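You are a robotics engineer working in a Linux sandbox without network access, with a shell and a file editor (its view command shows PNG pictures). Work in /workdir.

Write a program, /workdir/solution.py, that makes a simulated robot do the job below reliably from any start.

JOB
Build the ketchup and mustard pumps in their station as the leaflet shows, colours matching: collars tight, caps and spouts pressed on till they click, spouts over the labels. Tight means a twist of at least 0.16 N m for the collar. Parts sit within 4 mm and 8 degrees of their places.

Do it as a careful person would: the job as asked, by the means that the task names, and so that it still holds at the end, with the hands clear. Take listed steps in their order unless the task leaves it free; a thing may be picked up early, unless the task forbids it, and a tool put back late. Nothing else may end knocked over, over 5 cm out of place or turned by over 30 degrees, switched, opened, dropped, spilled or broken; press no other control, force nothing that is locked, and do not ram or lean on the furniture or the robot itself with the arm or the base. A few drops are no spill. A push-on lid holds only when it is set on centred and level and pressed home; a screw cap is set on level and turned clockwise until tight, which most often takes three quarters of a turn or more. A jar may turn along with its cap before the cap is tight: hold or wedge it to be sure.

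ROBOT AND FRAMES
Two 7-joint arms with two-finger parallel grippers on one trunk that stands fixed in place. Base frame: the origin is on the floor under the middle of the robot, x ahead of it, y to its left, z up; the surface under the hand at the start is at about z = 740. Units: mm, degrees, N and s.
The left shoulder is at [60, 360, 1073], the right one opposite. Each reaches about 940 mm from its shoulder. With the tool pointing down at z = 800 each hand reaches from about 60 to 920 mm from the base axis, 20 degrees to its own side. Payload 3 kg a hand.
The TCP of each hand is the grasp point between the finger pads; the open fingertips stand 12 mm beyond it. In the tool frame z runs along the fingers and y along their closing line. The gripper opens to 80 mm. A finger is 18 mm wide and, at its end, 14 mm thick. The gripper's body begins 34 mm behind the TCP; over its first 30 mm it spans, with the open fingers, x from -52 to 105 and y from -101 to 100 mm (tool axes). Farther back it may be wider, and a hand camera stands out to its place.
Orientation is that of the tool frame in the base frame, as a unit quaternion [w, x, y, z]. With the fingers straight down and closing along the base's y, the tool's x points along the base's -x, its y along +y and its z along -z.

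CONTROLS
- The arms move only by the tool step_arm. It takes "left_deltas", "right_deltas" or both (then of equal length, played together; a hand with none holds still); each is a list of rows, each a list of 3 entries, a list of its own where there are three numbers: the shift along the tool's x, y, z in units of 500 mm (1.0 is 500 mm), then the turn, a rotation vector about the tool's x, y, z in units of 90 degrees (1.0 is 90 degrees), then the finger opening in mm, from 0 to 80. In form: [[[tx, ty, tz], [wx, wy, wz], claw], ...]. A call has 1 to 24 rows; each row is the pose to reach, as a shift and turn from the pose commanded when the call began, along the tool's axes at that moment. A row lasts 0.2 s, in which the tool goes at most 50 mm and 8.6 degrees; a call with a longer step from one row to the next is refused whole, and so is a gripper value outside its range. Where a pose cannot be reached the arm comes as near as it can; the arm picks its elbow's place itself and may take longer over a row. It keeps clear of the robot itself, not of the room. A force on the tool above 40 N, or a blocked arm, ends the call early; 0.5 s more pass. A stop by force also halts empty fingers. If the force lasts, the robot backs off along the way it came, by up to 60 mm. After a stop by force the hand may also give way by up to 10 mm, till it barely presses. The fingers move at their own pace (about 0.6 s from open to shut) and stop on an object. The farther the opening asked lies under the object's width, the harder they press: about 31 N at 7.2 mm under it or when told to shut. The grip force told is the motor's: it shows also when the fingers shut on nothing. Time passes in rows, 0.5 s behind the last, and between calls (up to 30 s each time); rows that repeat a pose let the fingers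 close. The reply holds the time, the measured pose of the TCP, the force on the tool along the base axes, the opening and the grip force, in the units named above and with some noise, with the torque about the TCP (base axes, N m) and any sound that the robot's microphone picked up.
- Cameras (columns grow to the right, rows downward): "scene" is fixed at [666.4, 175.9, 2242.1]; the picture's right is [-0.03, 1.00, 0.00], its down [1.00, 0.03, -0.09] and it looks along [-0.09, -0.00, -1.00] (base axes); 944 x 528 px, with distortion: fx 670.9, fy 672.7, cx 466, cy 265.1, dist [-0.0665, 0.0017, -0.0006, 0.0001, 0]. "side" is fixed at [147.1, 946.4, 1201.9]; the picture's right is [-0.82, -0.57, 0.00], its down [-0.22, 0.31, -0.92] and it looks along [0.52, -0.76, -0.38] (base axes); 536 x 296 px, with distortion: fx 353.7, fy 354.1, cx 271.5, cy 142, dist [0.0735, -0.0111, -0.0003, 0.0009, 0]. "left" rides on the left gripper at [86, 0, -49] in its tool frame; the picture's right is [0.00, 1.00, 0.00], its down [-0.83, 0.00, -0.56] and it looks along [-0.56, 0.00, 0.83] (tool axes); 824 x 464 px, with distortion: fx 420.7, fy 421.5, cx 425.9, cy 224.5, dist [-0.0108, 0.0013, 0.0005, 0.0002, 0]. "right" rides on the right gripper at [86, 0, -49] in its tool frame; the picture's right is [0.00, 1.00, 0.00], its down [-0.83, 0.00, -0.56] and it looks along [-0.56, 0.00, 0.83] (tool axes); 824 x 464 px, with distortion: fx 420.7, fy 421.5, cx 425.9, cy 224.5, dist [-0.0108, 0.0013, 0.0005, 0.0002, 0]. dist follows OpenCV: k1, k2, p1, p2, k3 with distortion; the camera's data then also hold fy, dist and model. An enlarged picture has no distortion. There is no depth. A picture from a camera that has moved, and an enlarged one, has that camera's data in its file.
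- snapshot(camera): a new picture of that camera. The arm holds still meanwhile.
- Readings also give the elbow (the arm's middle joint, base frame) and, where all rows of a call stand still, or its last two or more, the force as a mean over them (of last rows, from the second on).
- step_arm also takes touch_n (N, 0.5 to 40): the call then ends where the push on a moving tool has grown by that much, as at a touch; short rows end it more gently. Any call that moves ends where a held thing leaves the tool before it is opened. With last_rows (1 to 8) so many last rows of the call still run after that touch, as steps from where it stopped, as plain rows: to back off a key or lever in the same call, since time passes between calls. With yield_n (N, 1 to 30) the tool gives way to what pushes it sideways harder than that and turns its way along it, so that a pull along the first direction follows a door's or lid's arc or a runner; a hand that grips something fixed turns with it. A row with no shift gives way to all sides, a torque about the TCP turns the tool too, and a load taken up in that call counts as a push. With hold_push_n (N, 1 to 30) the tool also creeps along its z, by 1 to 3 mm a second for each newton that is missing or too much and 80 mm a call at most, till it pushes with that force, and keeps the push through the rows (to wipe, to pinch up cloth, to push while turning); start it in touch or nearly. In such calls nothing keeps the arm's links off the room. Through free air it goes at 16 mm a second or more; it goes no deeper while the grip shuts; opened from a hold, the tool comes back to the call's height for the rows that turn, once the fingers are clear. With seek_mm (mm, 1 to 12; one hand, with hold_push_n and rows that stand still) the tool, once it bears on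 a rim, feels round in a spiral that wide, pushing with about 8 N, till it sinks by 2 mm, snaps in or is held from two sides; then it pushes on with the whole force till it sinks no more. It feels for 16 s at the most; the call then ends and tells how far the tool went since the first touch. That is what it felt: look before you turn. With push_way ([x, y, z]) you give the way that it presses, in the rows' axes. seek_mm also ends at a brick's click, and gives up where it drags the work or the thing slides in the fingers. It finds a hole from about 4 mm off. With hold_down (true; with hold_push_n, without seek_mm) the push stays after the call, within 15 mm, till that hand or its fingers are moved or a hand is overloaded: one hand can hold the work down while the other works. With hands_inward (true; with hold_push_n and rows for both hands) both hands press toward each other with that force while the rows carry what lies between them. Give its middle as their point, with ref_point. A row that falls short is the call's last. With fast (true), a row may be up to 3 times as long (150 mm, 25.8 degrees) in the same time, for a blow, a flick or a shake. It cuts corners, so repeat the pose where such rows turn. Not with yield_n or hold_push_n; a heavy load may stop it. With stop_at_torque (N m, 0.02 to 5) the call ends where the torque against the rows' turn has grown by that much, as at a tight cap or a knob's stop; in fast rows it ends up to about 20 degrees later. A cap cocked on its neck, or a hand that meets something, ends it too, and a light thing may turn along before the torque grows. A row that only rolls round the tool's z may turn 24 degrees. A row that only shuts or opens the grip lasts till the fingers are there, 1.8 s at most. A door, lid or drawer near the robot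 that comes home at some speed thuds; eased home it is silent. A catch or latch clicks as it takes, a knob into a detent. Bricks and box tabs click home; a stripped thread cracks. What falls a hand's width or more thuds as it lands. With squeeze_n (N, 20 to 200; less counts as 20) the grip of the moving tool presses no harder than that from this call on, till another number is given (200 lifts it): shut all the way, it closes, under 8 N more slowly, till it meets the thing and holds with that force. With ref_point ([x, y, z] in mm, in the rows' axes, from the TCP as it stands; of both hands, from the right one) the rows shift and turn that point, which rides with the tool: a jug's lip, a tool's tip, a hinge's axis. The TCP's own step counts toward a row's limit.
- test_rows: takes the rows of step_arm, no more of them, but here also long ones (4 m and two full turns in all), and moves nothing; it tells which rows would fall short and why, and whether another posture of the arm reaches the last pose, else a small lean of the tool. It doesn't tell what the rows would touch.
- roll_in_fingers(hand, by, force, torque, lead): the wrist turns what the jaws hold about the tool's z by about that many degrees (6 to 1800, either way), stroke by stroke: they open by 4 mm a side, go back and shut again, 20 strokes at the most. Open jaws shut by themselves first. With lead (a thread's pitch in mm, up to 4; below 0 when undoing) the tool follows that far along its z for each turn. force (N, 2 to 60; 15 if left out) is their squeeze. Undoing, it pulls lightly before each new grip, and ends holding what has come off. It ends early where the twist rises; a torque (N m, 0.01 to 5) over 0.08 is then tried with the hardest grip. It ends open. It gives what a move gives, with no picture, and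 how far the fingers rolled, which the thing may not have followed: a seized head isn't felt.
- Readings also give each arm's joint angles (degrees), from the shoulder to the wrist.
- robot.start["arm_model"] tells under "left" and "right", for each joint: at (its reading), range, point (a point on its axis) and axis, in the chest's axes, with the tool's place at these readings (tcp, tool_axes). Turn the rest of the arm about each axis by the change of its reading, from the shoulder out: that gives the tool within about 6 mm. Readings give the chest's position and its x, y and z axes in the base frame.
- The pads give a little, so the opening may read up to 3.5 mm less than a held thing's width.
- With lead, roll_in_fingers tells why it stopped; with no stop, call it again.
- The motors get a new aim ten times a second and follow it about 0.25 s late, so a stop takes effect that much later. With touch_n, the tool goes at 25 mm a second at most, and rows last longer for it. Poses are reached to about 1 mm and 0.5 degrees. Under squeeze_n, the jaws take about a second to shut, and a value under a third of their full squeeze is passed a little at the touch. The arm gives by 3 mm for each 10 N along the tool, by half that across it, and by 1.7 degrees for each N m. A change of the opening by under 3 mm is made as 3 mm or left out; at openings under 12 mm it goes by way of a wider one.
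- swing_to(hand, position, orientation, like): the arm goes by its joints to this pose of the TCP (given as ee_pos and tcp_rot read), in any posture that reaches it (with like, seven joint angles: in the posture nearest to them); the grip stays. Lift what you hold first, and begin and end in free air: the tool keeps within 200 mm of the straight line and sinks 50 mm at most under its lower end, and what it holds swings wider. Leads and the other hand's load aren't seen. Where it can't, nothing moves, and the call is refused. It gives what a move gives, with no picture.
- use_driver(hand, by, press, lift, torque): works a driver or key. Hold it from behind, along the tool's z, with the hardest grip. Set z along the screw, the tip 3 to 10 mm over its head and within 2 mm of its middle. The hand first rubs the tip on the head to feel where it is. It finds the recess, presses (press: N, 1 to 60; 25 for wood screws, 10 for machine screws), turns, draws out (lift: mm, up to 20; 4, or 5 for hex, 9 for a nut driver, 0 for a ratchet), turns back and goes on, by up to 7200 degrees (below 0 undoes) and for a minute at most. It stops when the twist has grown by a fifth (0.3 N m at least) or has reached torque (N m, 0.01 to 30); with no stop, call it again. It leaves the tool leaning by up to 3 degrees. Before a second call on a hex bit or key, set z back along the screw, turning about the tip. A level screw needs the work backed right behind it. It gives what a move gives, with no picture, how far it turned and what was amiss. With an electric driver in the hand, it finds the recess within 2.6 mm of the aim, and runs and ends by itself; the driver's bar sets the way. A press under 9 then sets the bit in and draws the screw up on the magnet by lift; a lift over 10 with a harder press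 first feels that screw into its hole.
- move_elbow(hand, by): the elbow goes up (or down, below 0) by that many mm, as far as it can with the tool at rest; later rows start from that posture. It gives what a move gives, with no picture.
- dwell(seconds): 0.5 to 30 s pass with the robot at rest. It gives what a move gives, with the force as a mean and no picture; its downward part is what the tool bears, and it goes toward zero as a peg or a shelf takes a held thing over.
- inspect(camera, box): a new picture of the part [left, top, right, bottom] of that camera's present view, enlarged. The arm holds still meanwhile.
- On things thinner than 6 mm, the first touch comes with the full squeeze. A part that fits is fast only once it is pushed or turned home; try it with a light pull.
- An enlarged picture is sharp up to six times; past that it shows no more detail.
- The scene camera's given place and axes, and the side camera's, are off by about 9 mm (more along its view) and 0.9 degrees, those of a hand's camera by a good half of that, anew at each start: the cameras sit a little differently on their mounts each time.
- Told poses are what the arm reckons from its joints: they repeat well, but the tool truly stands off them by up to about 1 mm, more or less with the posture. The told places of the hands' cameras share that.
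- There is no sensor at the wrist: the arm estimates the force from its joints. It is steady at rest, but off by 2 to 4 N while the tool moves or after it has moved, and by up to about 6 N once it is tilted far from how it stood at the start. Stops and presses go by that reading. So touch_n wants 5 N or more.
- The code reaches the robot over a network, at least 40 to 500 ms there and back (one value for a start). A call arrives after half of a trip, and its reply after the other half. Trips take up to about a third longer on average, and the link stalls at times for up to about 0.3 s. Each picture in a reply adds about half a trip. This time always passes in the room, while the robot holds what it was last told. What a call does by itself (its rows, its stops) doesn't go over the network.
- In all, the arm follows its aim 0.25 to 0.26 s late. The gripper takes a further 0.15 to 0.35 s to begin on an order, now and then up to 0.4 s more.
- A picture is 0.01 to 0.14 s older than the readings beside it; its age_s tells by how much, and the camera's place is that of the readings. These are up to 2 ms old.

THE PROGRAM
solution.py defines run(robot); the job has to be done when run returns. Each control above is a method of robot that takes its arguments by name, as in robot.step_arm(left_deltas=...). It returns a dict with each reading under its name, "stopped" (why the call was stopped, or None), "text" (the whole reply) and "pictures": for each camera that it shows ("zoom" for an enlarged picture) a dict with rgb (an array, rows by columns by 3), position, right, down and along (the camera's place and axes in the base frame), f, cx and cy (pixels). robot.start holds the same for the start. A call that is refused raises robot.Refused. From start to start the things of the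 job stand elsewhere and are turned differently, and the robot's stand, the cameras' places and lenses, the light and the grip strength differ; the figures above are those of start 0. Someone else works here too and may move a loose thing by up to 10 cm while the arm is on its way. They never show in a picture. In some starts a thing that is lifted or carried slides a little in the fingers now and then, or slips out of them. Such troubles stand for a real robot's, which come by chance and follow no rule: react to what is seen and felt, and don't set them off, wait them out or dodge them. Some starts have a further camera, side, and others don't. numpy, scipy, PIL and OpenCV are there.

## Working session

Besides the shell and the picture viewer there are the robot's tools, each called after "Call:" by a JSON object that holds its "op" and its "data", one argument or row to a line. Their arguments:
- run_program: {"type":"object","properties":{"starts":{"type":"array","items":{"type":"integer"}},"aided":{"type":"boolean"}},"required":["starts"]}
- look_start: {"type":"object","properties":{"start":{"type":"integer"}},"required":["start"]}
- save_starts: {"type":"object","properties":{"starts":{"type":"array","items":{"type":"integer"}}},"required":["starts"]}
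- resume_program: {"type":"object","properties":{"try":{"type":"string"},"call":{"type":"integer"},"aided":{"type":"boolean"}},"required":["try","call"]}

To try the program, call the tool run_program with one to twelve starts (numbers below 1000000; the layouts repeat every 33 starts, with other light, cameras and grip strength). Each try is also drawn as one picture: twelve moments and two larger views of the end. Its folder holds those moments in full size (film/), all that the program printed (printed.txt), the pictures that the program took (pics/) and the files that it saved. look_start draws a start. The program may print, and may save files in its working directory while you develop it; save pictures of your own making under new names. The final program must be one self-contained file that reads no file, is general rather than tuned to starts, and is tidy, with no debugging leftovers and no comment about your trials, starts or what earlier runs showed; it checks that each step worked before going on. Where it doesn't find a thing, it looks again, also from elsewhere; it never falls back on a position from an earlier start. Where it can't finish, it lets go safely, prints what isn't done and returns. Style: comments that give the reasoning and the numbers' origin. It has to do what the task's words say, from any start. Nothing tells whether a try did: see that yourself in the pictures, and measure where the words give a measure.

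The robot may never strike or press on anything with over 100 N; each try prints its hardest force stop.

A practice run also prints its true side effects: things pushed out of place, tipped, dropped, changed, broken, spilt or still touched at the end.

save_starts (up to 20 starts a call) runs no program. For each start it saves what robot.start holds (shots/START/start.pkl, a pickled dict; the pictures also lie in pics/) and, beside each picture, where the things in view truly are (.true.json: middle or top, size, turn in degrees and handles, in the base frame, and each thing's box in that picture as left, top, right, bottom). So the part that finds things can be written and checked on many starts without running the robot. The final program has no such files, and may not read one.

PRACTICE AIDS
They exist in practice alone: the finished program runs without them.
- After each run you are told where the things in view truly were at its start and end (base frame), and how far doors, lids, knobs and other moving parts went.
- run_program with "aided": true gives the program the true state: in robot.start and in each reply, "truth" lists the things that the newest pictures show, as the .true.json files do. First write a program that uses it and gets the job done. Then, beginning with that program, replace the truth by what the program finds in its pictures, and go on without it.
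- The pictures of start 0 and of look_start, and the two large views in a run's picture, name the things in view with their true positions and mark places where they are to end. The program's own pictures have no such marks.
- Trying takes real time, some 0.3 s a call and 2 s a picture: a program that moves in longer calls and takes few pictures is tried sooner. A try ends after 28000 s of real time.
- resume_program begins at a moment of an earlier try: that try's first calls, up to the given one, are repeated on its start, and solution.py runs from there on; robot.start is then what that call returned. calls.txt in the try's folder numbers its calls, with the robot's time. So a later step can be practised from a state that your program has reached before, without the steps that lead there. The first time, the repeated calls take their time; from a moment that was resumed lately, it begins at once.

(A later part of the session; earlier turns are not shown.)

```bash
cd /workdir && wc -l src/* && cat runs/039_start156/printed.txt | head -60
```

```text
   118 src/a_geometry.py
   124 src/b_kinematics.py
   126 src/c_solids.py
    81 src/d_shapes.py
   123 src/e_views.py
   162 src/f_fitting.py
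   204 src/g_finding.py
    72 src/h_calibration.py
   260 src/i_arm.py
   223 src/j_cell.py
    42 src/j_steps.py
   315 src/k_planning.py
   248 src/l_handling.py
    81 src/m_screwing.py
   129 src/m_tidying.py
    66 src/n_job.py
  2374 total
red pump's body: the right hand got no hold of the steel ball
yellow pump's body: the yellow body slipped out of the right hand
yellow pump's body: the right hand got no hold of the steel ball
yellow pump's barrel ball: the steel ball isn't where it was
yellow pump's spring: the steel spring isn't where it was
yellow pump's plunger: the yellow plunger isn't where it was
red pump's cap: the red cap isn't where it was
red pump's outlet ball: no hand gets at the steel ball
red pump's outlet ball: no hand gets at the steel ball
yellow pump's outlet ball: no hand gets at the steel ball
yellow pump's outlet ball: no hand gets at the steel ball
yellow pump's outlet ball: the steel ball is nowhere to be seen
yellow pump's outlet ball: the steel ball is nowhere to be seen
cut short in dev
```

```bash
cd /workdir && cat src/n_job.py src/l_handling.py
```

```text
# ----------------------------------------------------------------------------------------------
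# The job.
# ----------------------------------------------------------------------------------------------

TRIES = 10


def withdraw(cell):
    """After a setback both hands get clear of the work; one that holds a part keeps it."""
    for arm in cell.arms:
        room = (cell.solid() + arm.other.hand()).distances(arm.tool[None, :3, 3], 50)[0]
        if arm.load is None and (arm.opening == 0 or room < 50):
            with suppress(Setback):
                arm.let_go(80)
    for arm in cell.arms:
        with suppress(Setback):
            arm.rise()


def persevere(cell, name, action, *arguments):
    """Takes an action up again after each setback. Tells whether it is done."""
    setbacks, cell.dead_ends = [], []
    for _ in range(TRIES):
        try:
            if cell.station_in_doubt:
                cell.search_station()
            action(cell, *arguments)
            return True
        except Setback as setback:
            print(f"{name}: {setback}")
            # A setback that comes again is no mischance: the next plan is to differ.
            if str(setback) in setbacks:
                cell.dead_ends.append(cell.last_gate)
            setbacks.append(str(setback))
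            withdraw(cell)
    return False


def carry_out(cell, step, hemmed):
    clear_away(cell, hemmed, step.part)
    put_in(cell, step)
    if step.kind is COLLAR:
        screw_down(cell, step)
    elif step.kind in (CAP, SPOUT):
        press_home(cell, step)


def run(robot):
    cell, steps = Cell(robot), leaflet_steps()
    # What three tours don't show is sought again when its turn comes.
    for _ in range(3):
        if cell.station is None or any(part.pose is None for part in cell.parts):
            cell.survey(cell.tour())
    if cell.station is not None:
        hemmed, detour = clearing_plan(cell)
        if detour:
            persevere(cell, "making room", clear_behind_station, detour)
        while steps and persevere(cell, steps[0].name, carry_out, steps[0], hemmed):
            steps.pop(0)
    for arm in cell.arms:
        with suppress(Setback):
            if arm.load:
                set_down(cell, arm.load)
        with suppress(Setback):
            arm.park()
    print("Not done: " + ", ".join(step.name for step in steps) if steps else "Both pumps are built.")
# ----------------------------------------------------------------------------------------------
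# Taking a part, handing it over and putting it in.
# ----------------------------------------------------------------------------------------------

# Push fits take up to 30 N; the force stop is at 40 N.
PRESS = 30


def measure_held(part, view):
    """Refits a part that may have slid or turned between the pads, with the holder's view and the other hand's.
    A spring's outline is too blurred for that."""
    if part.shade != "steel":
        own = part.holder.look()
        # Held by the pads' very ends, a part may swing a long way round their closing line.
        fits = [fit(part.kind, part.shade, own.tool @ turn(Y, swing, 5 * Z) @ part.place, [view, own],
                    leeway((3, 0.5, 3), (2, 10, 4), own.tool), (10, 6, 3, 2)) for swing in range(-80, 81, 20)]
        T, share = max(fits, key=lambda found: found[1] - apart(found[0], part.pose)[1] / 400)
        log("held", part, round(share, 2), "change", (apply(T, part.kind.middle) - part.middle) @ own.tool[:3, :3], np.degrees(rotation_vector(T @ inverse(part.pose))) @ own.tool[:3, :3], "before", truth(part.kind, part.pose, own.tool), "after", truth(part.kind, T, own.tool))
        if share > 0.45:
            part.pose = T


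def measure_spin(body):
    """A body may turn about its neck between the pads, and its square lip has to meet the well to 2 degrees."""
    T, share = fit(BODY, body.shade, body.pose, [body.holder.look()], leeway((5, 5, 1), (1.5, 1.5, 20), body.pose), (20, 14, 8, 5, 3, 2))
    log("spin", round(share, 2), np.degrees(rotation_vector(inverse(body.pose) @ T)), truth(BODY, body.pose))
    if share > 0.45:
        body.pose = body.pose @ turn(Z, heading((inverse(body.pose) @ T)[:, 0]), BARREL[:3, 3])


def take(arm, part, grasp, least=0.8):
    """Comes in on the part, looking at it on the way, and shuts the fingers on it."""
    cell, arm.opening = arm.cell, grasp.width + TAKING
    arm.descend(back(part.pose @ grasp.tool, NEAR))
    if part.holder:
        measure_held(part, arm.look())
    elif part.built:
        cell.measure_pump(part.shade, arm)
    else:
        cell.confirm(part, arm.look())
    T = part.pose @ grasp.tool
    if apart(arm.tool, T)[1] > 15 or crowding(cell.solid(part) + arm.other.solid(), [T, *way_in(T)[:2]], arm.opening, least - 2) == np.inf:
        raise Setback(f"the {part} lies otherwise than it seemed from afar")
    arm.feel_way(T)
    if apart(arm.tool, T)[0] < 3:
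        arm.set_fingers(0)
    if arm.opening or not -3.5 < arm.gap - grasp.width < 2:
        part.failures.append(T)
        part.fumbles += 1
        if part.holder is None:
            cell.doubt(part)
        raise Setback(f"the {arm.side} hand got no hold of the {part}")
    # The pads have centred the part; along them it is where it was.
    offset = (inverse(arm.tool) @ T)[:3, 3] * [1, 0, 1]
    part.holder, part.place, part.grip = arm, shift(offset) @ inverse(grasp.tool), grasp.grip
    part.built, part.fumbles = False, 0


def pick(cell, part, plan):
    if plan is None:
        cell.doubt(part)
        raise Setback(f"no hand gets at the {part}")
    log("PICK", part, plan.arm.side, "cost", round(plan.cost, 1), "lean", round(lean_of(part.pose @ plan.grasp.tool)), "rel", round(lean_of(plan.grasp.tool)), plan.grasp.tool[:3, 3], plan.grasp.width, plan.least)
    plan.arm.swing(plan.gate, plan.posture)
    take(plan.arm, part, plan.grasp, plan.least)


def push(cell, part, plan):
    arm = plan.arm
    log("PUSH", part, arm.side, "cost", round(plan.cost, 1), "lean", round(lean_of(plan.tool)), plan.tool[:3, 3], plan.end[:3, 3])
    part.failures.append(plan.tool)
    arm.swing(plan.gate, plan.posture)
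    arm.opening = PUSHING
    arm.descend(back(plan.tool, NEAR))
    arm.feel_way(plan.tool)
    part.lose()
    if apart(arm.tool, plan.tool)[0] < 3:
        arm.feel_way(plan.end)
    arm.let_go()


def fetch(cell, step):
    """Takes the step's part. One that is out of the fingers' reach at a second look, or has twice escaped them, is pushed."""
    part, step.dropped = step.part, False
    plan = picking(cell, part, planner_for(cell, step).onward_costs)
    if not part.built and part.letdowns_here() > bool(plan) and (stroke := pushing(cell, part)):
        push(cell, part, stroke)
        raise Setback(f"the {part} had to be pushed out of a corner")
    pick(cell, part, plan)


def hand_over(part, plan):
    giver, taker = part.holder, part.holder.other
    log("HANDOVER", part, "rel", round(lean_of(plan.grasp.tool)), plan.grasp.tool[:3, 3])
    taker.park()
    giver.swing(plan.pose @ inverse(part.place), plan.giving)
    taker.swing(back(part.pose @ plan.grasp.tool, FAR), plan.taking, beside_other=True)
    take(taker, part, plan.grasp)
    # The giver opens as wide as leaves it the most room on its way back past the taker's fingers.
    solid, way = taker.hand() + part.kind.solid.at(part.pose), [back(giver.tool, mm) for mm in range(0, 36, 5)]
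    giver.set_fingers(min(giver.gap + LETTING + np.arange(1.5, 18, 4), key=lambda opening: sum(crowding(solid, [T], opening, -5) for T in way)))
    giver.let_go(FAR)
    giver.park()


def set_down(cell, part):
    """Lays a held part on a free patch of the table that both hands reach, and finds out how it lies there."""
    arm, plan = part.holder, setting_down(cell, part)
    if plan is None:
        raise Setback(f"there is no room to lay the {part} down")
    log("SETDOWN", part, plan.tool[:3, 3], round(plan.cost, 1))
    # Should the part have to be laid down again, it will be elsewhere.
    part.failures.append(plan.tool)
    arm.swing(plan.gate, plan.posture)
    # The part may have swung down between the pads.
    arm.descend(up(plan.tool, 50))
    arm.feel_way(up(plan.tool, -5))
    part.lose()
    arm.let_go()
    cell.search(part)


def carry_over(cell, step, placing):
    """Brings the held part over its place, and measures the pump or the held body on the way."""
    def at(height):
        return step.frame(cell, height) @ inverse(part.place)

    part, arm = step.part, step.part.holder
    # The part looks the same in the pose that the plan has chosen for it.
    part.place = inverse(placing.tool)
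    arm.swing(placing.gate, placing.posture)
    arm.descend(back(at(step.entry + HOVER), STAND_OFF))
    if part.kind is BODY:
        measure_spin(part)
    else:
        cell.measure_pump(step.colour, arm)
    log("carried", part, truth(part.kind, part.pose, arm.tool))
    # The part may have slid down in the fingers: the last 10 mm go by touch.
    arm.move(at(step.entry + HOVER), at(step.entry + 10))


def insert(cell, step):
    """Lowers the held part by touch, presses it home if it is a push fit, and lets it go."""
    def excess():
        return part.pose[2, 3] - step.frame(cell, step.release)[2, 3]

    part, arm, cell.sounds = step.part, step.part.holder, ""
    # A part that the hand takes all the way to its seat is to be felt there.
    beyond = 8 * (step.release == step.seat)
    arm.feel_way(step.frame(cell, step.release - beyond) @ inverse(part.place))
    log("excess", round(excess(), 1))
    if excess() > 3:
        arm.press(10, seek_mm=4 + 2 * part.fumbles)
        log("excess after seek", round(excess(), 1))
    # A part that has slid in the fingers is deeper than it seems; well past its entry it is guided anyway.
    if excess() > np.clip(step.entry - step.release - 4, 3, 10) or beyond and excess() < -5.5:
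        part.failures.append(step.frame(cell, step.release) @ inverse(part.place))
        part.fumbles += 1
        cell.station_in_doubt = part.kind is BODY
        raise Setback(f"the {part} didn't go in")
    step.settle(cell)
    # A spout can't be swivelled once it has clicked: it is let go and looked at first.
    finish(cell, step, arm, press=part.kind is CAP)


def finish(cell, step, arm, press):
    """Lets the part go. A body has then to show level in its well, and a spout on its outlet; a ball has to
    thud into the barrel, or glint in the outlet. The others have been felt to go in."""
    part, there = step.part, True
    if press:
        arm.press(PRESS)
    for sound in re.findall("snap|click|pop", cell.sounds):
        part.clicked = sound != "pop"
    arm.let_go()
    log("PLACED", part, cell.sounds, arm.look() and "", truth(part.kind, part.pose))
    if part.kind is BODY:
        there = cell.refit_pump(step.colour, [arm.look()]) or cell.refit_pump(step.colour, cell.view_down(arm, part.middle))
    elif part.kind is SPOUT:
        # Till it is pressed on, it sags under its tube's weight.
        weights = leeway(1, (1 if press else 6, 0.7, 15), part.pose)
        part.pose, share = fit(SPOUT, part.shade, part.pose, [arm.look()], weights, (14, 10, 6, 3, 2), cell.solid(part))
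        log("spout", round(share, 2), np.degrees(rotation_vector(inverse(step.frame(cell, step.seat)) @ part.pose)), truth(SPOUT, part.pose))
        there = share > 0.4
    elif part.kind is BALL:
        there = "thud" in cell.sounds if step.axis is BARREL else sum(glints(cell.view_down(arm, part.middle), part.middle, Solid())) > 0.5
    if not there:
        part.lose()
        raise Setback(f"the {part} doesn't show in its place")


def choose_part(cell, step):
    """A part in the hand comes first, then one that has just been lost, then one that has given the least trouble.
    Of equal parts, each pump gets those on its own side."""
    def rank(part):
        aside = np.inf if part.pose is None else part.pose[1, 3] * (-1 if step.colour == "red" else 1)
        return part.holder is None, part.last_seen is None, part.pose is None, len(part.letdowns), aside

    return min((part for part in cell.parts if part.kind is step.kind and part.shade in (step.colour, "steel") and not part.built), key=rank)


def recover(cell, step):
    """Finds the step's part again. What went missing right over its place, and is nowhere else, has dropped in."""
    part = step.part
    if part.last_seen is not None and np.linalg.norm(part.last_seen[:2] - step.frame(cell, 0)[:2, 3]) < 40:
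        step.dropped = part.kind is not BODY
    cell.search(part)
    if part.pose is None and step.dropped:
        step.settle(cell)
    elif part.pose is None:
        raise Setback(f"the {part} is nowhere to be seen")


def put_in(cell, step):
    """Gets a part for the step, from wherever it is now, into its place."""
    while step.part is None or not step.part.built:
        part = step.part = step.part if step.dropped else choose_part(cell, step)
        if part.pose is None:
            recover(cell, step)
        elif part.holder is None:
            fetch(cell, step)
        else:
            planner, held = planner_for(cell, step), Grasp(part.kind, part.grip, inverse(part.place))
            if part.fumbles < 2 and (placing := planner.placing(part.holder, held)):
                carry_over(cell, step, placing)
                insert(cell, step)
            # A body's neck has no room for two hands.
            elif part.fumbles < 2 and (meeting := planner.meeting(part.holder, held, relay=part.grip is BODY.grips[0])):
                hand_over(part, meeting)
            else:
                set_down(cell, part)
                raise Setback(f"the {part} has to be taken anew")


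def press_home(cell, step):
    """Takes hold of a spout that rests on its outlet, or a cap that hasn't clicked, sets it straight and presses it.
    Of the 8 degrees that are allowed, the pump's play in its well and the picture's error take up 2.5."""
    def amiss():
        return not part.clicked or apart(part.pose, step.frame(cell, step.seat))[1] > 5.5

    part = step.part
    if amiss():
        fetch(cell, step)
        arm, T = part.holder, step.frame(cell, step.seat + 1) @ inverse(part.place)
        step.settle(cell)
        arm.move(T)
        finish(cell, step, arm, press=True)
    if amiss():
        raise Setback(f"the {part} " + ("doesn't point over its label" if part.clicked else "didn't click"))
```

```bash
cd /workdir && cat src/k_planning.py
```

```text
# ----------------------------------------------------------------------------------------------
# Planning: by which hand and grasp a part is taken, handed over and put in.
# Costs have no unit: 1 is a clear drawback, such as a lean of 55 degrees.
# ----------------------------------------------------------------------------------------------

HAND_OVER_COST = 6


class Plan(SimpleNamespace):
    """The outcome of a search."""


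def cheapest(trials):
    """Best-first search. A trial is a first cost and a generator, which yields a further cost after each of
    its ever dearer checks (infinite if that fails), and last its plan. Each check passed earns a head start,
    so that the search doesn't weigh all that is nearly as good."""
    heap = [(cost, k, cost, trial) for k, (cost, trial) in enumerate(trials) if cost < np.inf]
    heapq.heapify(heap)
    while heap:
        rank, k, cost, trial = heapq.heappop(heap)
        outcome = next(trial)
        if isinstance(outcome, Plan):
            outcome.cost = cost
            return outcome
        if outcome < np.inf:
            heapq.heappush(heap, (rank + outcome - 0.06, k, cost + outcome, trial))
    return None


def crowding(solid, poses, opening, least=0.8):
    """The cost of a hand's poses that come within 5 mm of the solid; infinite under the least room."""
    room = 5
    for T in poses:
        room = min(room, clearance(solid, T, opening))
        if room < least:
            return np.inf
    return 2 * (1 - room / 5) ** 2


def lean_of(T):
    return np.degrees(np.arccos(np.clip(-T[..., 2, 2], -1, 1)))


def awkwardness(arm, T, failures):
    """The costs of tool poses that lean, turn the camera from the robot, lie far over or have failed before."""
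    cost = (lean_of(T) / 55) ** 2 + 0.05 * (1 + T[..., 0, 0]) + np.maximum(0, 50 - arm.outward * T[..., 1, 3]) / 400
    for failed in failures:
        cost = cost + 2 * (np.abs(T - failed) / [0.6, 0.6, 0.6, 30] < 1).all((-1, -2))
    return np.where(arm.chain.overreach(T) < 0, cost, np.inf)


class Grasp:
    """A tool pose in a part's frame. On a round part, the grasps of a family differ only by their azimuth."""

    def __init__(self, kind, grip, tool, cost=0.0, family=None):
        self.kind, self.grip, self.width, self.tool, self.cost, self.family = kind, grip, grip.width, tool, cost, family or self

    @cached_property
    def fit_cost(self):
        """Whether the hand comes in and shuts without touching the part elsewhere."""
        if self.family is not self:
            return self.family.fit_cost
        if clearance(self.kind.solid, self.tool, self.width + 3) < 0.3:
            return np.inf
        return crowding(self.kind.solid, (back(self.tool, mm) for mm in (0, 15, 35)), self.width + TAKING) / 2


def grasp_across(kind, grip, azimuth, lean, height, x, z):
    """The grasp across a round place that has its axis' point of that height at (x, z) on the pads."""
    tool = leaning((0, 0, height), azimuth, lean) @ shift(-x, 0, -z)
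    # The pads span 8 mm to either side, and from 7 mm behind the TCP to 10 mm beyond it. A long line of
    # contact through their middle holds best, and near the part's middle.
    x, _, z = apply(inverse(tool), np.arange(grip.low, grip.high + 0.1)[:, None] * Z).T
    touching = np.sum((np.abs(x) <= 8) & (z >= -7) & (z <= 10))
    lever = np.linalg.norm(apply(grip.frame, height * Z) - kind.middle)
    cost = max(0, 1 - touching / 15) + np.hypot(x, z / 2).min() / 12 + lever / 150
    # A part may slide by some mm, and a collar that slides out rolls off like a wheel.
    return Grasp(kind, grip, grip.frame @ tool, cost + 1.5 * (kind is COLLAR and touching < 8))


@lru_cache(None)
def grasps(kind):
    """An even choice of the kind's grasps, and their tool poses as one array."""
    found = []
    for grip in kind.grips:
        turns = [grip.frame @ turn(Z, azimuth) @ inverse(grip.frame) for azimuth in range(15, 360, 15)]
        for height in np.linspace(grip.low + 2.5, grip.high - 2.5, int(np.sqrt(grip.high - grip.low - 4))):
            for lean in range(-60, 61, 6) if kind is BALL else range(-180, 180, 15):
                for x, z in (0, 0), (0, 4), (0, 7.5), (-5.5, 7.5), (5.5, 7.5):
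                    first = grasp_across(kind, grip, 0, lean, height, x, z)
                    found += [first] + [Grasp(kind, grip, T @ first.tool, first.cost, first if kind.round else None) for T in turns]
    return found, np.array([grasp.tool for grasp in found])


def way_in(T):
    """Poses on the way to a grasp and away from it with the part."""
    return [*(back(T, mm) for mm in (15, 35, NEAR)), *(up(P, mm) for mm in (25, 55, 90, 130) for P in (T, back(T, NEAR)))]


def roomiest_grasps(cell, part):
    """Grasps between those of the even choice that leave the hand the most room."""
    def shortage(numbers, grip, arm):
        grasp = grasp_across(kind, grip, *numbers)
        T, opening = part.pose @ grasp.tool, grasp.width + TAKING
        room = min(clearance(solid, P, opening, (3,)) for P in (T, back(T, 30), up(T, 40)))
        links = arm.link_room(postures, solid).max() if room > -10 and len(postures := arm.chain.postures(T)) else -20
        return (max(0, 1 - finger_room(solid, T, opening)) + max(0, 1 - clearance(kind.solid, grasp.tool, opening, (3,))) - room
                + max(0, arm.chain.overreach(T) + 2) + max(0, LINK_ROOM - links) / 4)

    kind, solid, found = part.kind, cell.solid(part), []
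    arms = [arm for arm in cell.arms if arm.chain.overreach(part.pose @ grasps(kind)[1]).min() < 10]
    for arm, grip in product(arms, kind.grips):
        bounds = [(-180, 180), (-180, 180), (grip.low + 2.5, grip.high - 2.499), (-6, 6), (0, 8)]
        best = differential_evolution(shortage, bounds, args=(grip, arm), popsize=12, maxiter=50, tol=0, polish=False, seed=len(part.letdowns))
        found += [grasp_across(kind, grip, *numbers) for numbers in best.population]
    return found, np.reshape([grasp.tool for grasp in found], (-1, 4, 4))


def picking(cell, part, onward_costs=lambda arm, grasp: cycle([0]), among=None):
    """The hand and grasp for a part where it lies. Among other surroundings than the present ones, only an easy grasp counts."""
    def trial(arm, grasp, T, least, onward):
        opening = grasp.width + TAKING
        # The ground's height is well known: it is enough to miss it.
        yield np.inf if clearance(solid, T, opening) < least else crowding(solid, [up(T, 4)], opening, least) + grasp.fit_cost
        yield np.inf if clearance(solid, T, grasp.width) < least or finger_room(solid, T, opening) < -1.5 else next(onward)
        yield crowding(solid, way_in(T), opening, least)
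        cost, posture = arm.reach(ways := [arm.way_out(T, back(T, NEAR)), arm.way_out(T)], solid, LINK_ROOM if least > 0 else -4)
        yield cost
        yield next(onward)
        yield Plan(arm=arm, grasp=grasp, gate=ways[0][-1], posture=posture, least=least)

    def trials(choice, tools, least):
        # Most grasps fail plainly, with the hand from below or a fingertip in the table.
        tools = part.pose @ tools
        tips = tools[:, 2, 3] + 12 * tools[:, 2, 2] - 9 * np.abs(tools[:, 2, 0]) - 23 * np.abs(tools[:, 2, 1])
        possible = np.flatnonzero((lean_of(tools) < 80) & (tips > TABLE + least))
        for arm in cell.arms:
            for k, cost in zip(possible, awkwardness(arm, tools[possible], part.failures)):
                if cost < np.inf:
                    onward = onward_costs(arm, choice[k])
                    yield cost + choice[k].cost + next(onward), trial(arm, choice[k], tools[k], least, onward)

    solid = among or cell.solid(part)
    plan = cheapest(trials(*grasps(part.kind), 0.8))
    # In a tight corner the spare room round the hand's body and the links is given up: the hand comes in by touch,
    # and may stop 1.5 mm short.
    return plan if plan or among else cheapest(trials(*roomiest_grasps(cell, part), -3.5))


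class Planner:
    """Plans how a step's part gets into its place from a hand on one of these grips, with the things as they stand now."""

    def __init__(self, cell, step, grips):
        self.cell, self.part, self.step, self.kind, self.grips = cell, step.part, step, step.kind, grips
        self.solid, self.goal, self.placings = cell.solid(step.part), step.frame(cell, step.release), {}

    def upright(self, tool):
        """The grasp as it counts for putting the part in: a spring goes in with the longer end down."""
        return turn(X, 180) @ tool if self.kind is SPRING and tool[2, 3] < 0 else tool

    def choices(self, grasp):
        """The tool poses, in the frame of the part's place, that come to the same for the part."""
        tools = [self.upright(grasp.tool)]
        if self.kind is BALL:
            tools = [leaning((0, 0, 0), 0, lean) @ shift(-inverse(grasp.tool)[:3, 3]) for lean in (0, -15, 15, -30, 30)]
        return np.concatenate([pose(spin(Z, np.radians(range(0, 360, 15) if self.kind.round else [0]))) @ tool for tool in tools])

    def least_placing_cost(self, grasp):
        if grasp.grip not in self.grips:
            return HAND_OVER_COST
        return 0 if self.kind is BALL else min((lean_of(self.upright(grasp.tool)) / 55) ** 2, HAND_OVER_COST)

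    def placing(self, arm, grasp):
        """How this hand can put the part in, if it can: the tool's pose in the place's frame, and the way there."""
        def trial(tool):
            T, opening, fall = self.goal @ tool, grasp.width + LETTING, self.step.entry + HOVER - self.step.release
            yield crowding(self.solid, [T], opening)
            yield crowding(self.solid, [*(up(T, mm) for mm in np.arange(15, fall + 30, 20)), *(back(T, mm) for mm in (15, 40, 80))], opening)
            ways = [arm.way_out(T, up(T, fall), back(up(T, fall), STAND_OFF)), arm.way_out(T, back(T, NEAR))]
            cost, posture = arm.reach(ways, self.solid)
            yield cost
            yield Plan(tool=tool, gate=ways[0][-1], posture=posture)

        if (arm, grasp.family) not in self.placings:
            tools = self.choices(grasp)
            # A hand from below would have to reach through the station.
            costs = np.where(self.least_placing_cost(grasp) < 3.3, awkwardness(arm, self.goal @ tools, self.part.failures), np.inf)
            self.placings[arm, grasp.family] = cheapest(zip(costs, map(trial, tools)))
        return self.placings[arm, grasp.family]

    def onward_costs(self, arm, grasp):
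        """What it takes to put the part in from this grasp: a low estimate, and then two ever dearer corrections."""
        yield self.least_placing_cost(grasp)
        placing = self.placing(arm, grasp)
        yield min(placing.cost if placing else np.inf, HAND_OVER_COST) - self.least_placing_cost(grasp)
        yield 0 if placing or self.meeting(arm, grasp) else HAND_OVER_COST

    @cached_property
    def placeable(self):
        """The grasps with which the hand has room at the part's place."""
        @lru_cache(None)
        def has_room(family):
            return any(clearance(self.solid, self.goal @ tool, family.width + LETTING) > 0.8 for tool in self.choices(family)[::2]) and family.fit_cost < np.inf

        return [grasp for grasp in grasps(self.kind)[0] if self.least_placing_cost(grasp) < 1 and has_room(grasp.family)]

    def meeting(self, giver, held, relay=False):
        """A grasp with which the other hand can take the part over and put it in, and where it does so. In a relay
        it takes a body by the barrel, to hand it back in a better grasp."""
        def trial(grasp):
            yield crowding(hand, [grasp.tool], grasp.width - 1)
            yield crowding(hand, (back(grasp.tool, mm) for mm in (0, 15, 35, 70)), grasp.width + TAKING)
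            yield grasp.fit_cost
            yield crowding((HAND + fingers(grasp.width)).at(grasp.tool), (back(held.tool, mm) for mm in (15, 35, 70)), held.width + LETTING)
            onward = self.meeting(giver.other, grasp) if relay else self.placing(giver.other, grasp)
            yield onward.cost if onward else np.inf
            place = self.meeting_place(giver, held, grasp)
            yield 0 if place else np.inf
            yield Plan(**vars(place), grasp=grasp)

        hand = (HAND + fingers(held.width) + fingers(held.width + LETTING)).at(held.tool)
        choice = self.placeable if not relay else [grasp_across(BODY, BODY.grips[1], azimuth, lean, -38, 0, 0)
                                                   for azimuth, lean in product(range(0, 360, 30), (-105, -90, 90, 105))]
        # The wrists are too thick to meet at less than 70 degrees.
        return cheapest((grasp.cost, trial(grasp)) for grasp in choice if grasp.tool[:3, 2] @ held.tool[:3, 2] < 0.34)

    def meeting_place(self, giver, held, grasp):
        """A pose of the part in which both hands come from their own sides, and from above or behind."""
        def trial(T):
            given, taken = T @ held.tool, T @ grasp.tool
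            yield crowding(self.solid, [up(given, -30), up(taken, -30)], 80)
            cost, giving = giver.reach([[given, given], [given, back(given, FAR)]], self.solid)
            yield cost
            cost, taking = giver.other.reach([[taken, back(taken, FAR)]], self.solid)
            yield cost
            yield Plan(pose=T, giving=giving, taking=taking)

        across = unit(grasp.tool[:3, 2] - held.tool[:3, 2]) * giver.outward
        ahead = unit(grasp.tool[:3, 2] + held.tool[:3, 2] + 0.01 * held.tool[:3, 0])
        frame = pose(Rotation.from_matrix(np.array([np.cross(across, ahead), across, ahead]).T).as_matrix(), held.tool[:3, 3])
        return cheapest((abs(pitch - 150) / 100 + abs(yaw) / 60 + abs(roll) / 60,
                         trial(shift(620, 0, CRUISE) @ turn(Z, yaw) @ turn(X, roll) @ turn(Y, pitch) @ inverse(frame)))
                        for pitch, yaw, roll in product((90, 120, 150, 180), (0, -30, 30), (0, -25, 25)))


def planner_for(cell, step):
    """Held by its tube, a spout tips easily between the pads: its later grips are for an outlet that is out of the first one's reach."""
    for grip in SPOUT.grips if step.kind is SPOUT else []:
        planner = Planner(cell, step, [grip])
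        if any(planner.placing(arm, grasp) for grasp in planner.placeable for arm in cell.arms):
            return planner
    return Planner(cell, step, step.kind.grips)


def setting_down(cell, part):
    """An upright tool pose in which the held part rests on the table or a rack's plate, clear of all else and of the
    pumps to come; best where it stays in easy reach, and the other hand can take it in the same way."""
    def trial(T):
        below, toppled = apply(T, skin) * [1, 1, 0], apply(T, fallen) * [1, 1, 0]
        # A part may roll on for a little way.
        edge = cell.edge_room(np.vstack([below, toppled]))
        yield (max(0, 80 - edge) / 25) ** 2 if edge > 35 else np.inf
        floor = RACK_TOP if solid.distances(below + (TABLE + 4) * Z).max() < 0 else TABLE
        T, rooms = up(T, floor), [things[floor].distances(points + (floor + 2) * Z, 60).min() for points in (below, toppled)]
        yield sum(4 * (1 - room / 60) ** 2 for room in rooms) + max(0, toppled[:, 0].max() - 820) / 10 if rooms[0] > 5 else np.inf
        yield crowding(solid, [up(T, mm) for mm in (6, 40, 80)], part.grip.width + LETTING) + awkwardness(arm, T, part.failures)
        cost, posture = arm.reach(ways := [arm.way_out(T)], solid)
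        yield cost
        yield min(3, *(arm.other.reach([arm.other.way_out(T @ turn(Z, half))], solid)[0] for half in (0, 180)))
        yield Plan(tool=T, gate=ways[0][-1], posture=posture)

    arm, skin = part.holder, apply(part.place, part.kind.skin)
    # What is let go on a point topples towards its middle, and then reaches as far as it was high.
    foot = skin[skin[:, 2].argmax()]
    fallen = skin + (foot[2] - skin[:, 2:]) * unit((apply(part.place, part.kind.middle) - foot) * [1, 1, 0])
    solid = cell.solid(part) + PUMPS.at(cell.station) + cell.reserved
    things = {floor: solid.only(solid.high[:, 2] > floor + 1) for floor in (TABLE, RACK_TOP)}
    return cheapest((np.hypot(x - 570, y + 50 * arm.outward) / 250 + abs(azimuth) / 500, trial(leaning((x, y, max(foot[2], 12)), azimuth, 0)))
                    for x, y, azimuth in product(np.arange(cell.low[0] + 80, 850, 30), np.arange(cell.low[1] + 90, cell.high[1] - 90, 30), range(-135, 181, 45)))


def pushing(cell, part):
    """A level push with the fingertips that gets a part out of a corner, to where a hand can take it."""
    def stroke(arm, T, way, length):
        # From amid the part, the fingers go back till they are clear of it.
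        rooms = np.array([finger_room(own, shift(-mm * way) @ T, PUSHING) for mm in range(0, 120, 3)])
        yield 0 if rooms.min() < -2.5 else np.inf
        T = shift(-3 * (1 + np.flatnonzero(rooms < 3)[-1]) * way) @ T
        end = shift((length + 4) * way) @ T
        yield crowding(solid + own, [T, *way_in(T)[:3]], PUSHING) + awkwardness(arm, T, part.failures)
        # A rack slides at less force than the hand can feel: the fingers keep well clear.
        yield crowding(solid, [*between(T, end, 10, 10), *way_in(T), *way_in(end)], PUSHING, 2.5)
        cost, posture = arm.reach(ways := [arm.way_out(T, back(T, NEAR)), arm.way_out(T, end, back(end, NEAR))], solid)
        yield cost
        yield Plan(arm=arm, tool=T, end=end, gate=ways[0][-1], posture=posture)

    def trial(way, length):
        swept = np.vstack([skin + 3 * Z + mm * way for mm in range(10, length + 1, 5)])
        # The part may slide along a wall.
        yield 0 if solid.distances(swept).min() > -2 and cell.edge_room(skin + length * way) > 40 else np.inf
        # The fingertips pass low over the ground, or over a rack's plate.
        tools = [leaning((0, 0, 0), heading(way) + azimuth, lean) @ shift(0, 0, -12) for azimuth, lean in product(range(0, 360, 30), range(-45, 46, 15))]
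        tools = [shift(*part.middle[:2], skin[:, 2].min() + height - apply(T, finger_skin(PUSHING))[:, 2].min()) @ T for T in tools for height in (4, 8, 13)]
        plan = cheapest(((lean_of(T) / 55) ** 2, stroke(arm, T, way, length)) for T in tools for arm in cell.arms)
        yield plan.cost if plan else np.inf
        pushed = copy(part)
        pushed.pose = shift(length * way) @ part.pose
        # Where one push isn't enough, it should get the part far from all that is tall.
        taking = picking(cell, pushed, among=solid)
        yield taking.cost if taking else 9 - tall.far_distances(skin + length * way, 60).mean() / 15
        yield plan

    solid, own, skin = cell.solid(part), part.kind.solid.at(part.pose), apply(part.pose, part.kind.skin)
    tall = solid.only(solid.high[:, 2] > RACK_TOP + 1)
    return cheapest((length / 100, trial(turn(Z, angle)[:3, 0], length)) for angle, length in product(range(0, 360, 10), (30, 60, 100)))
```

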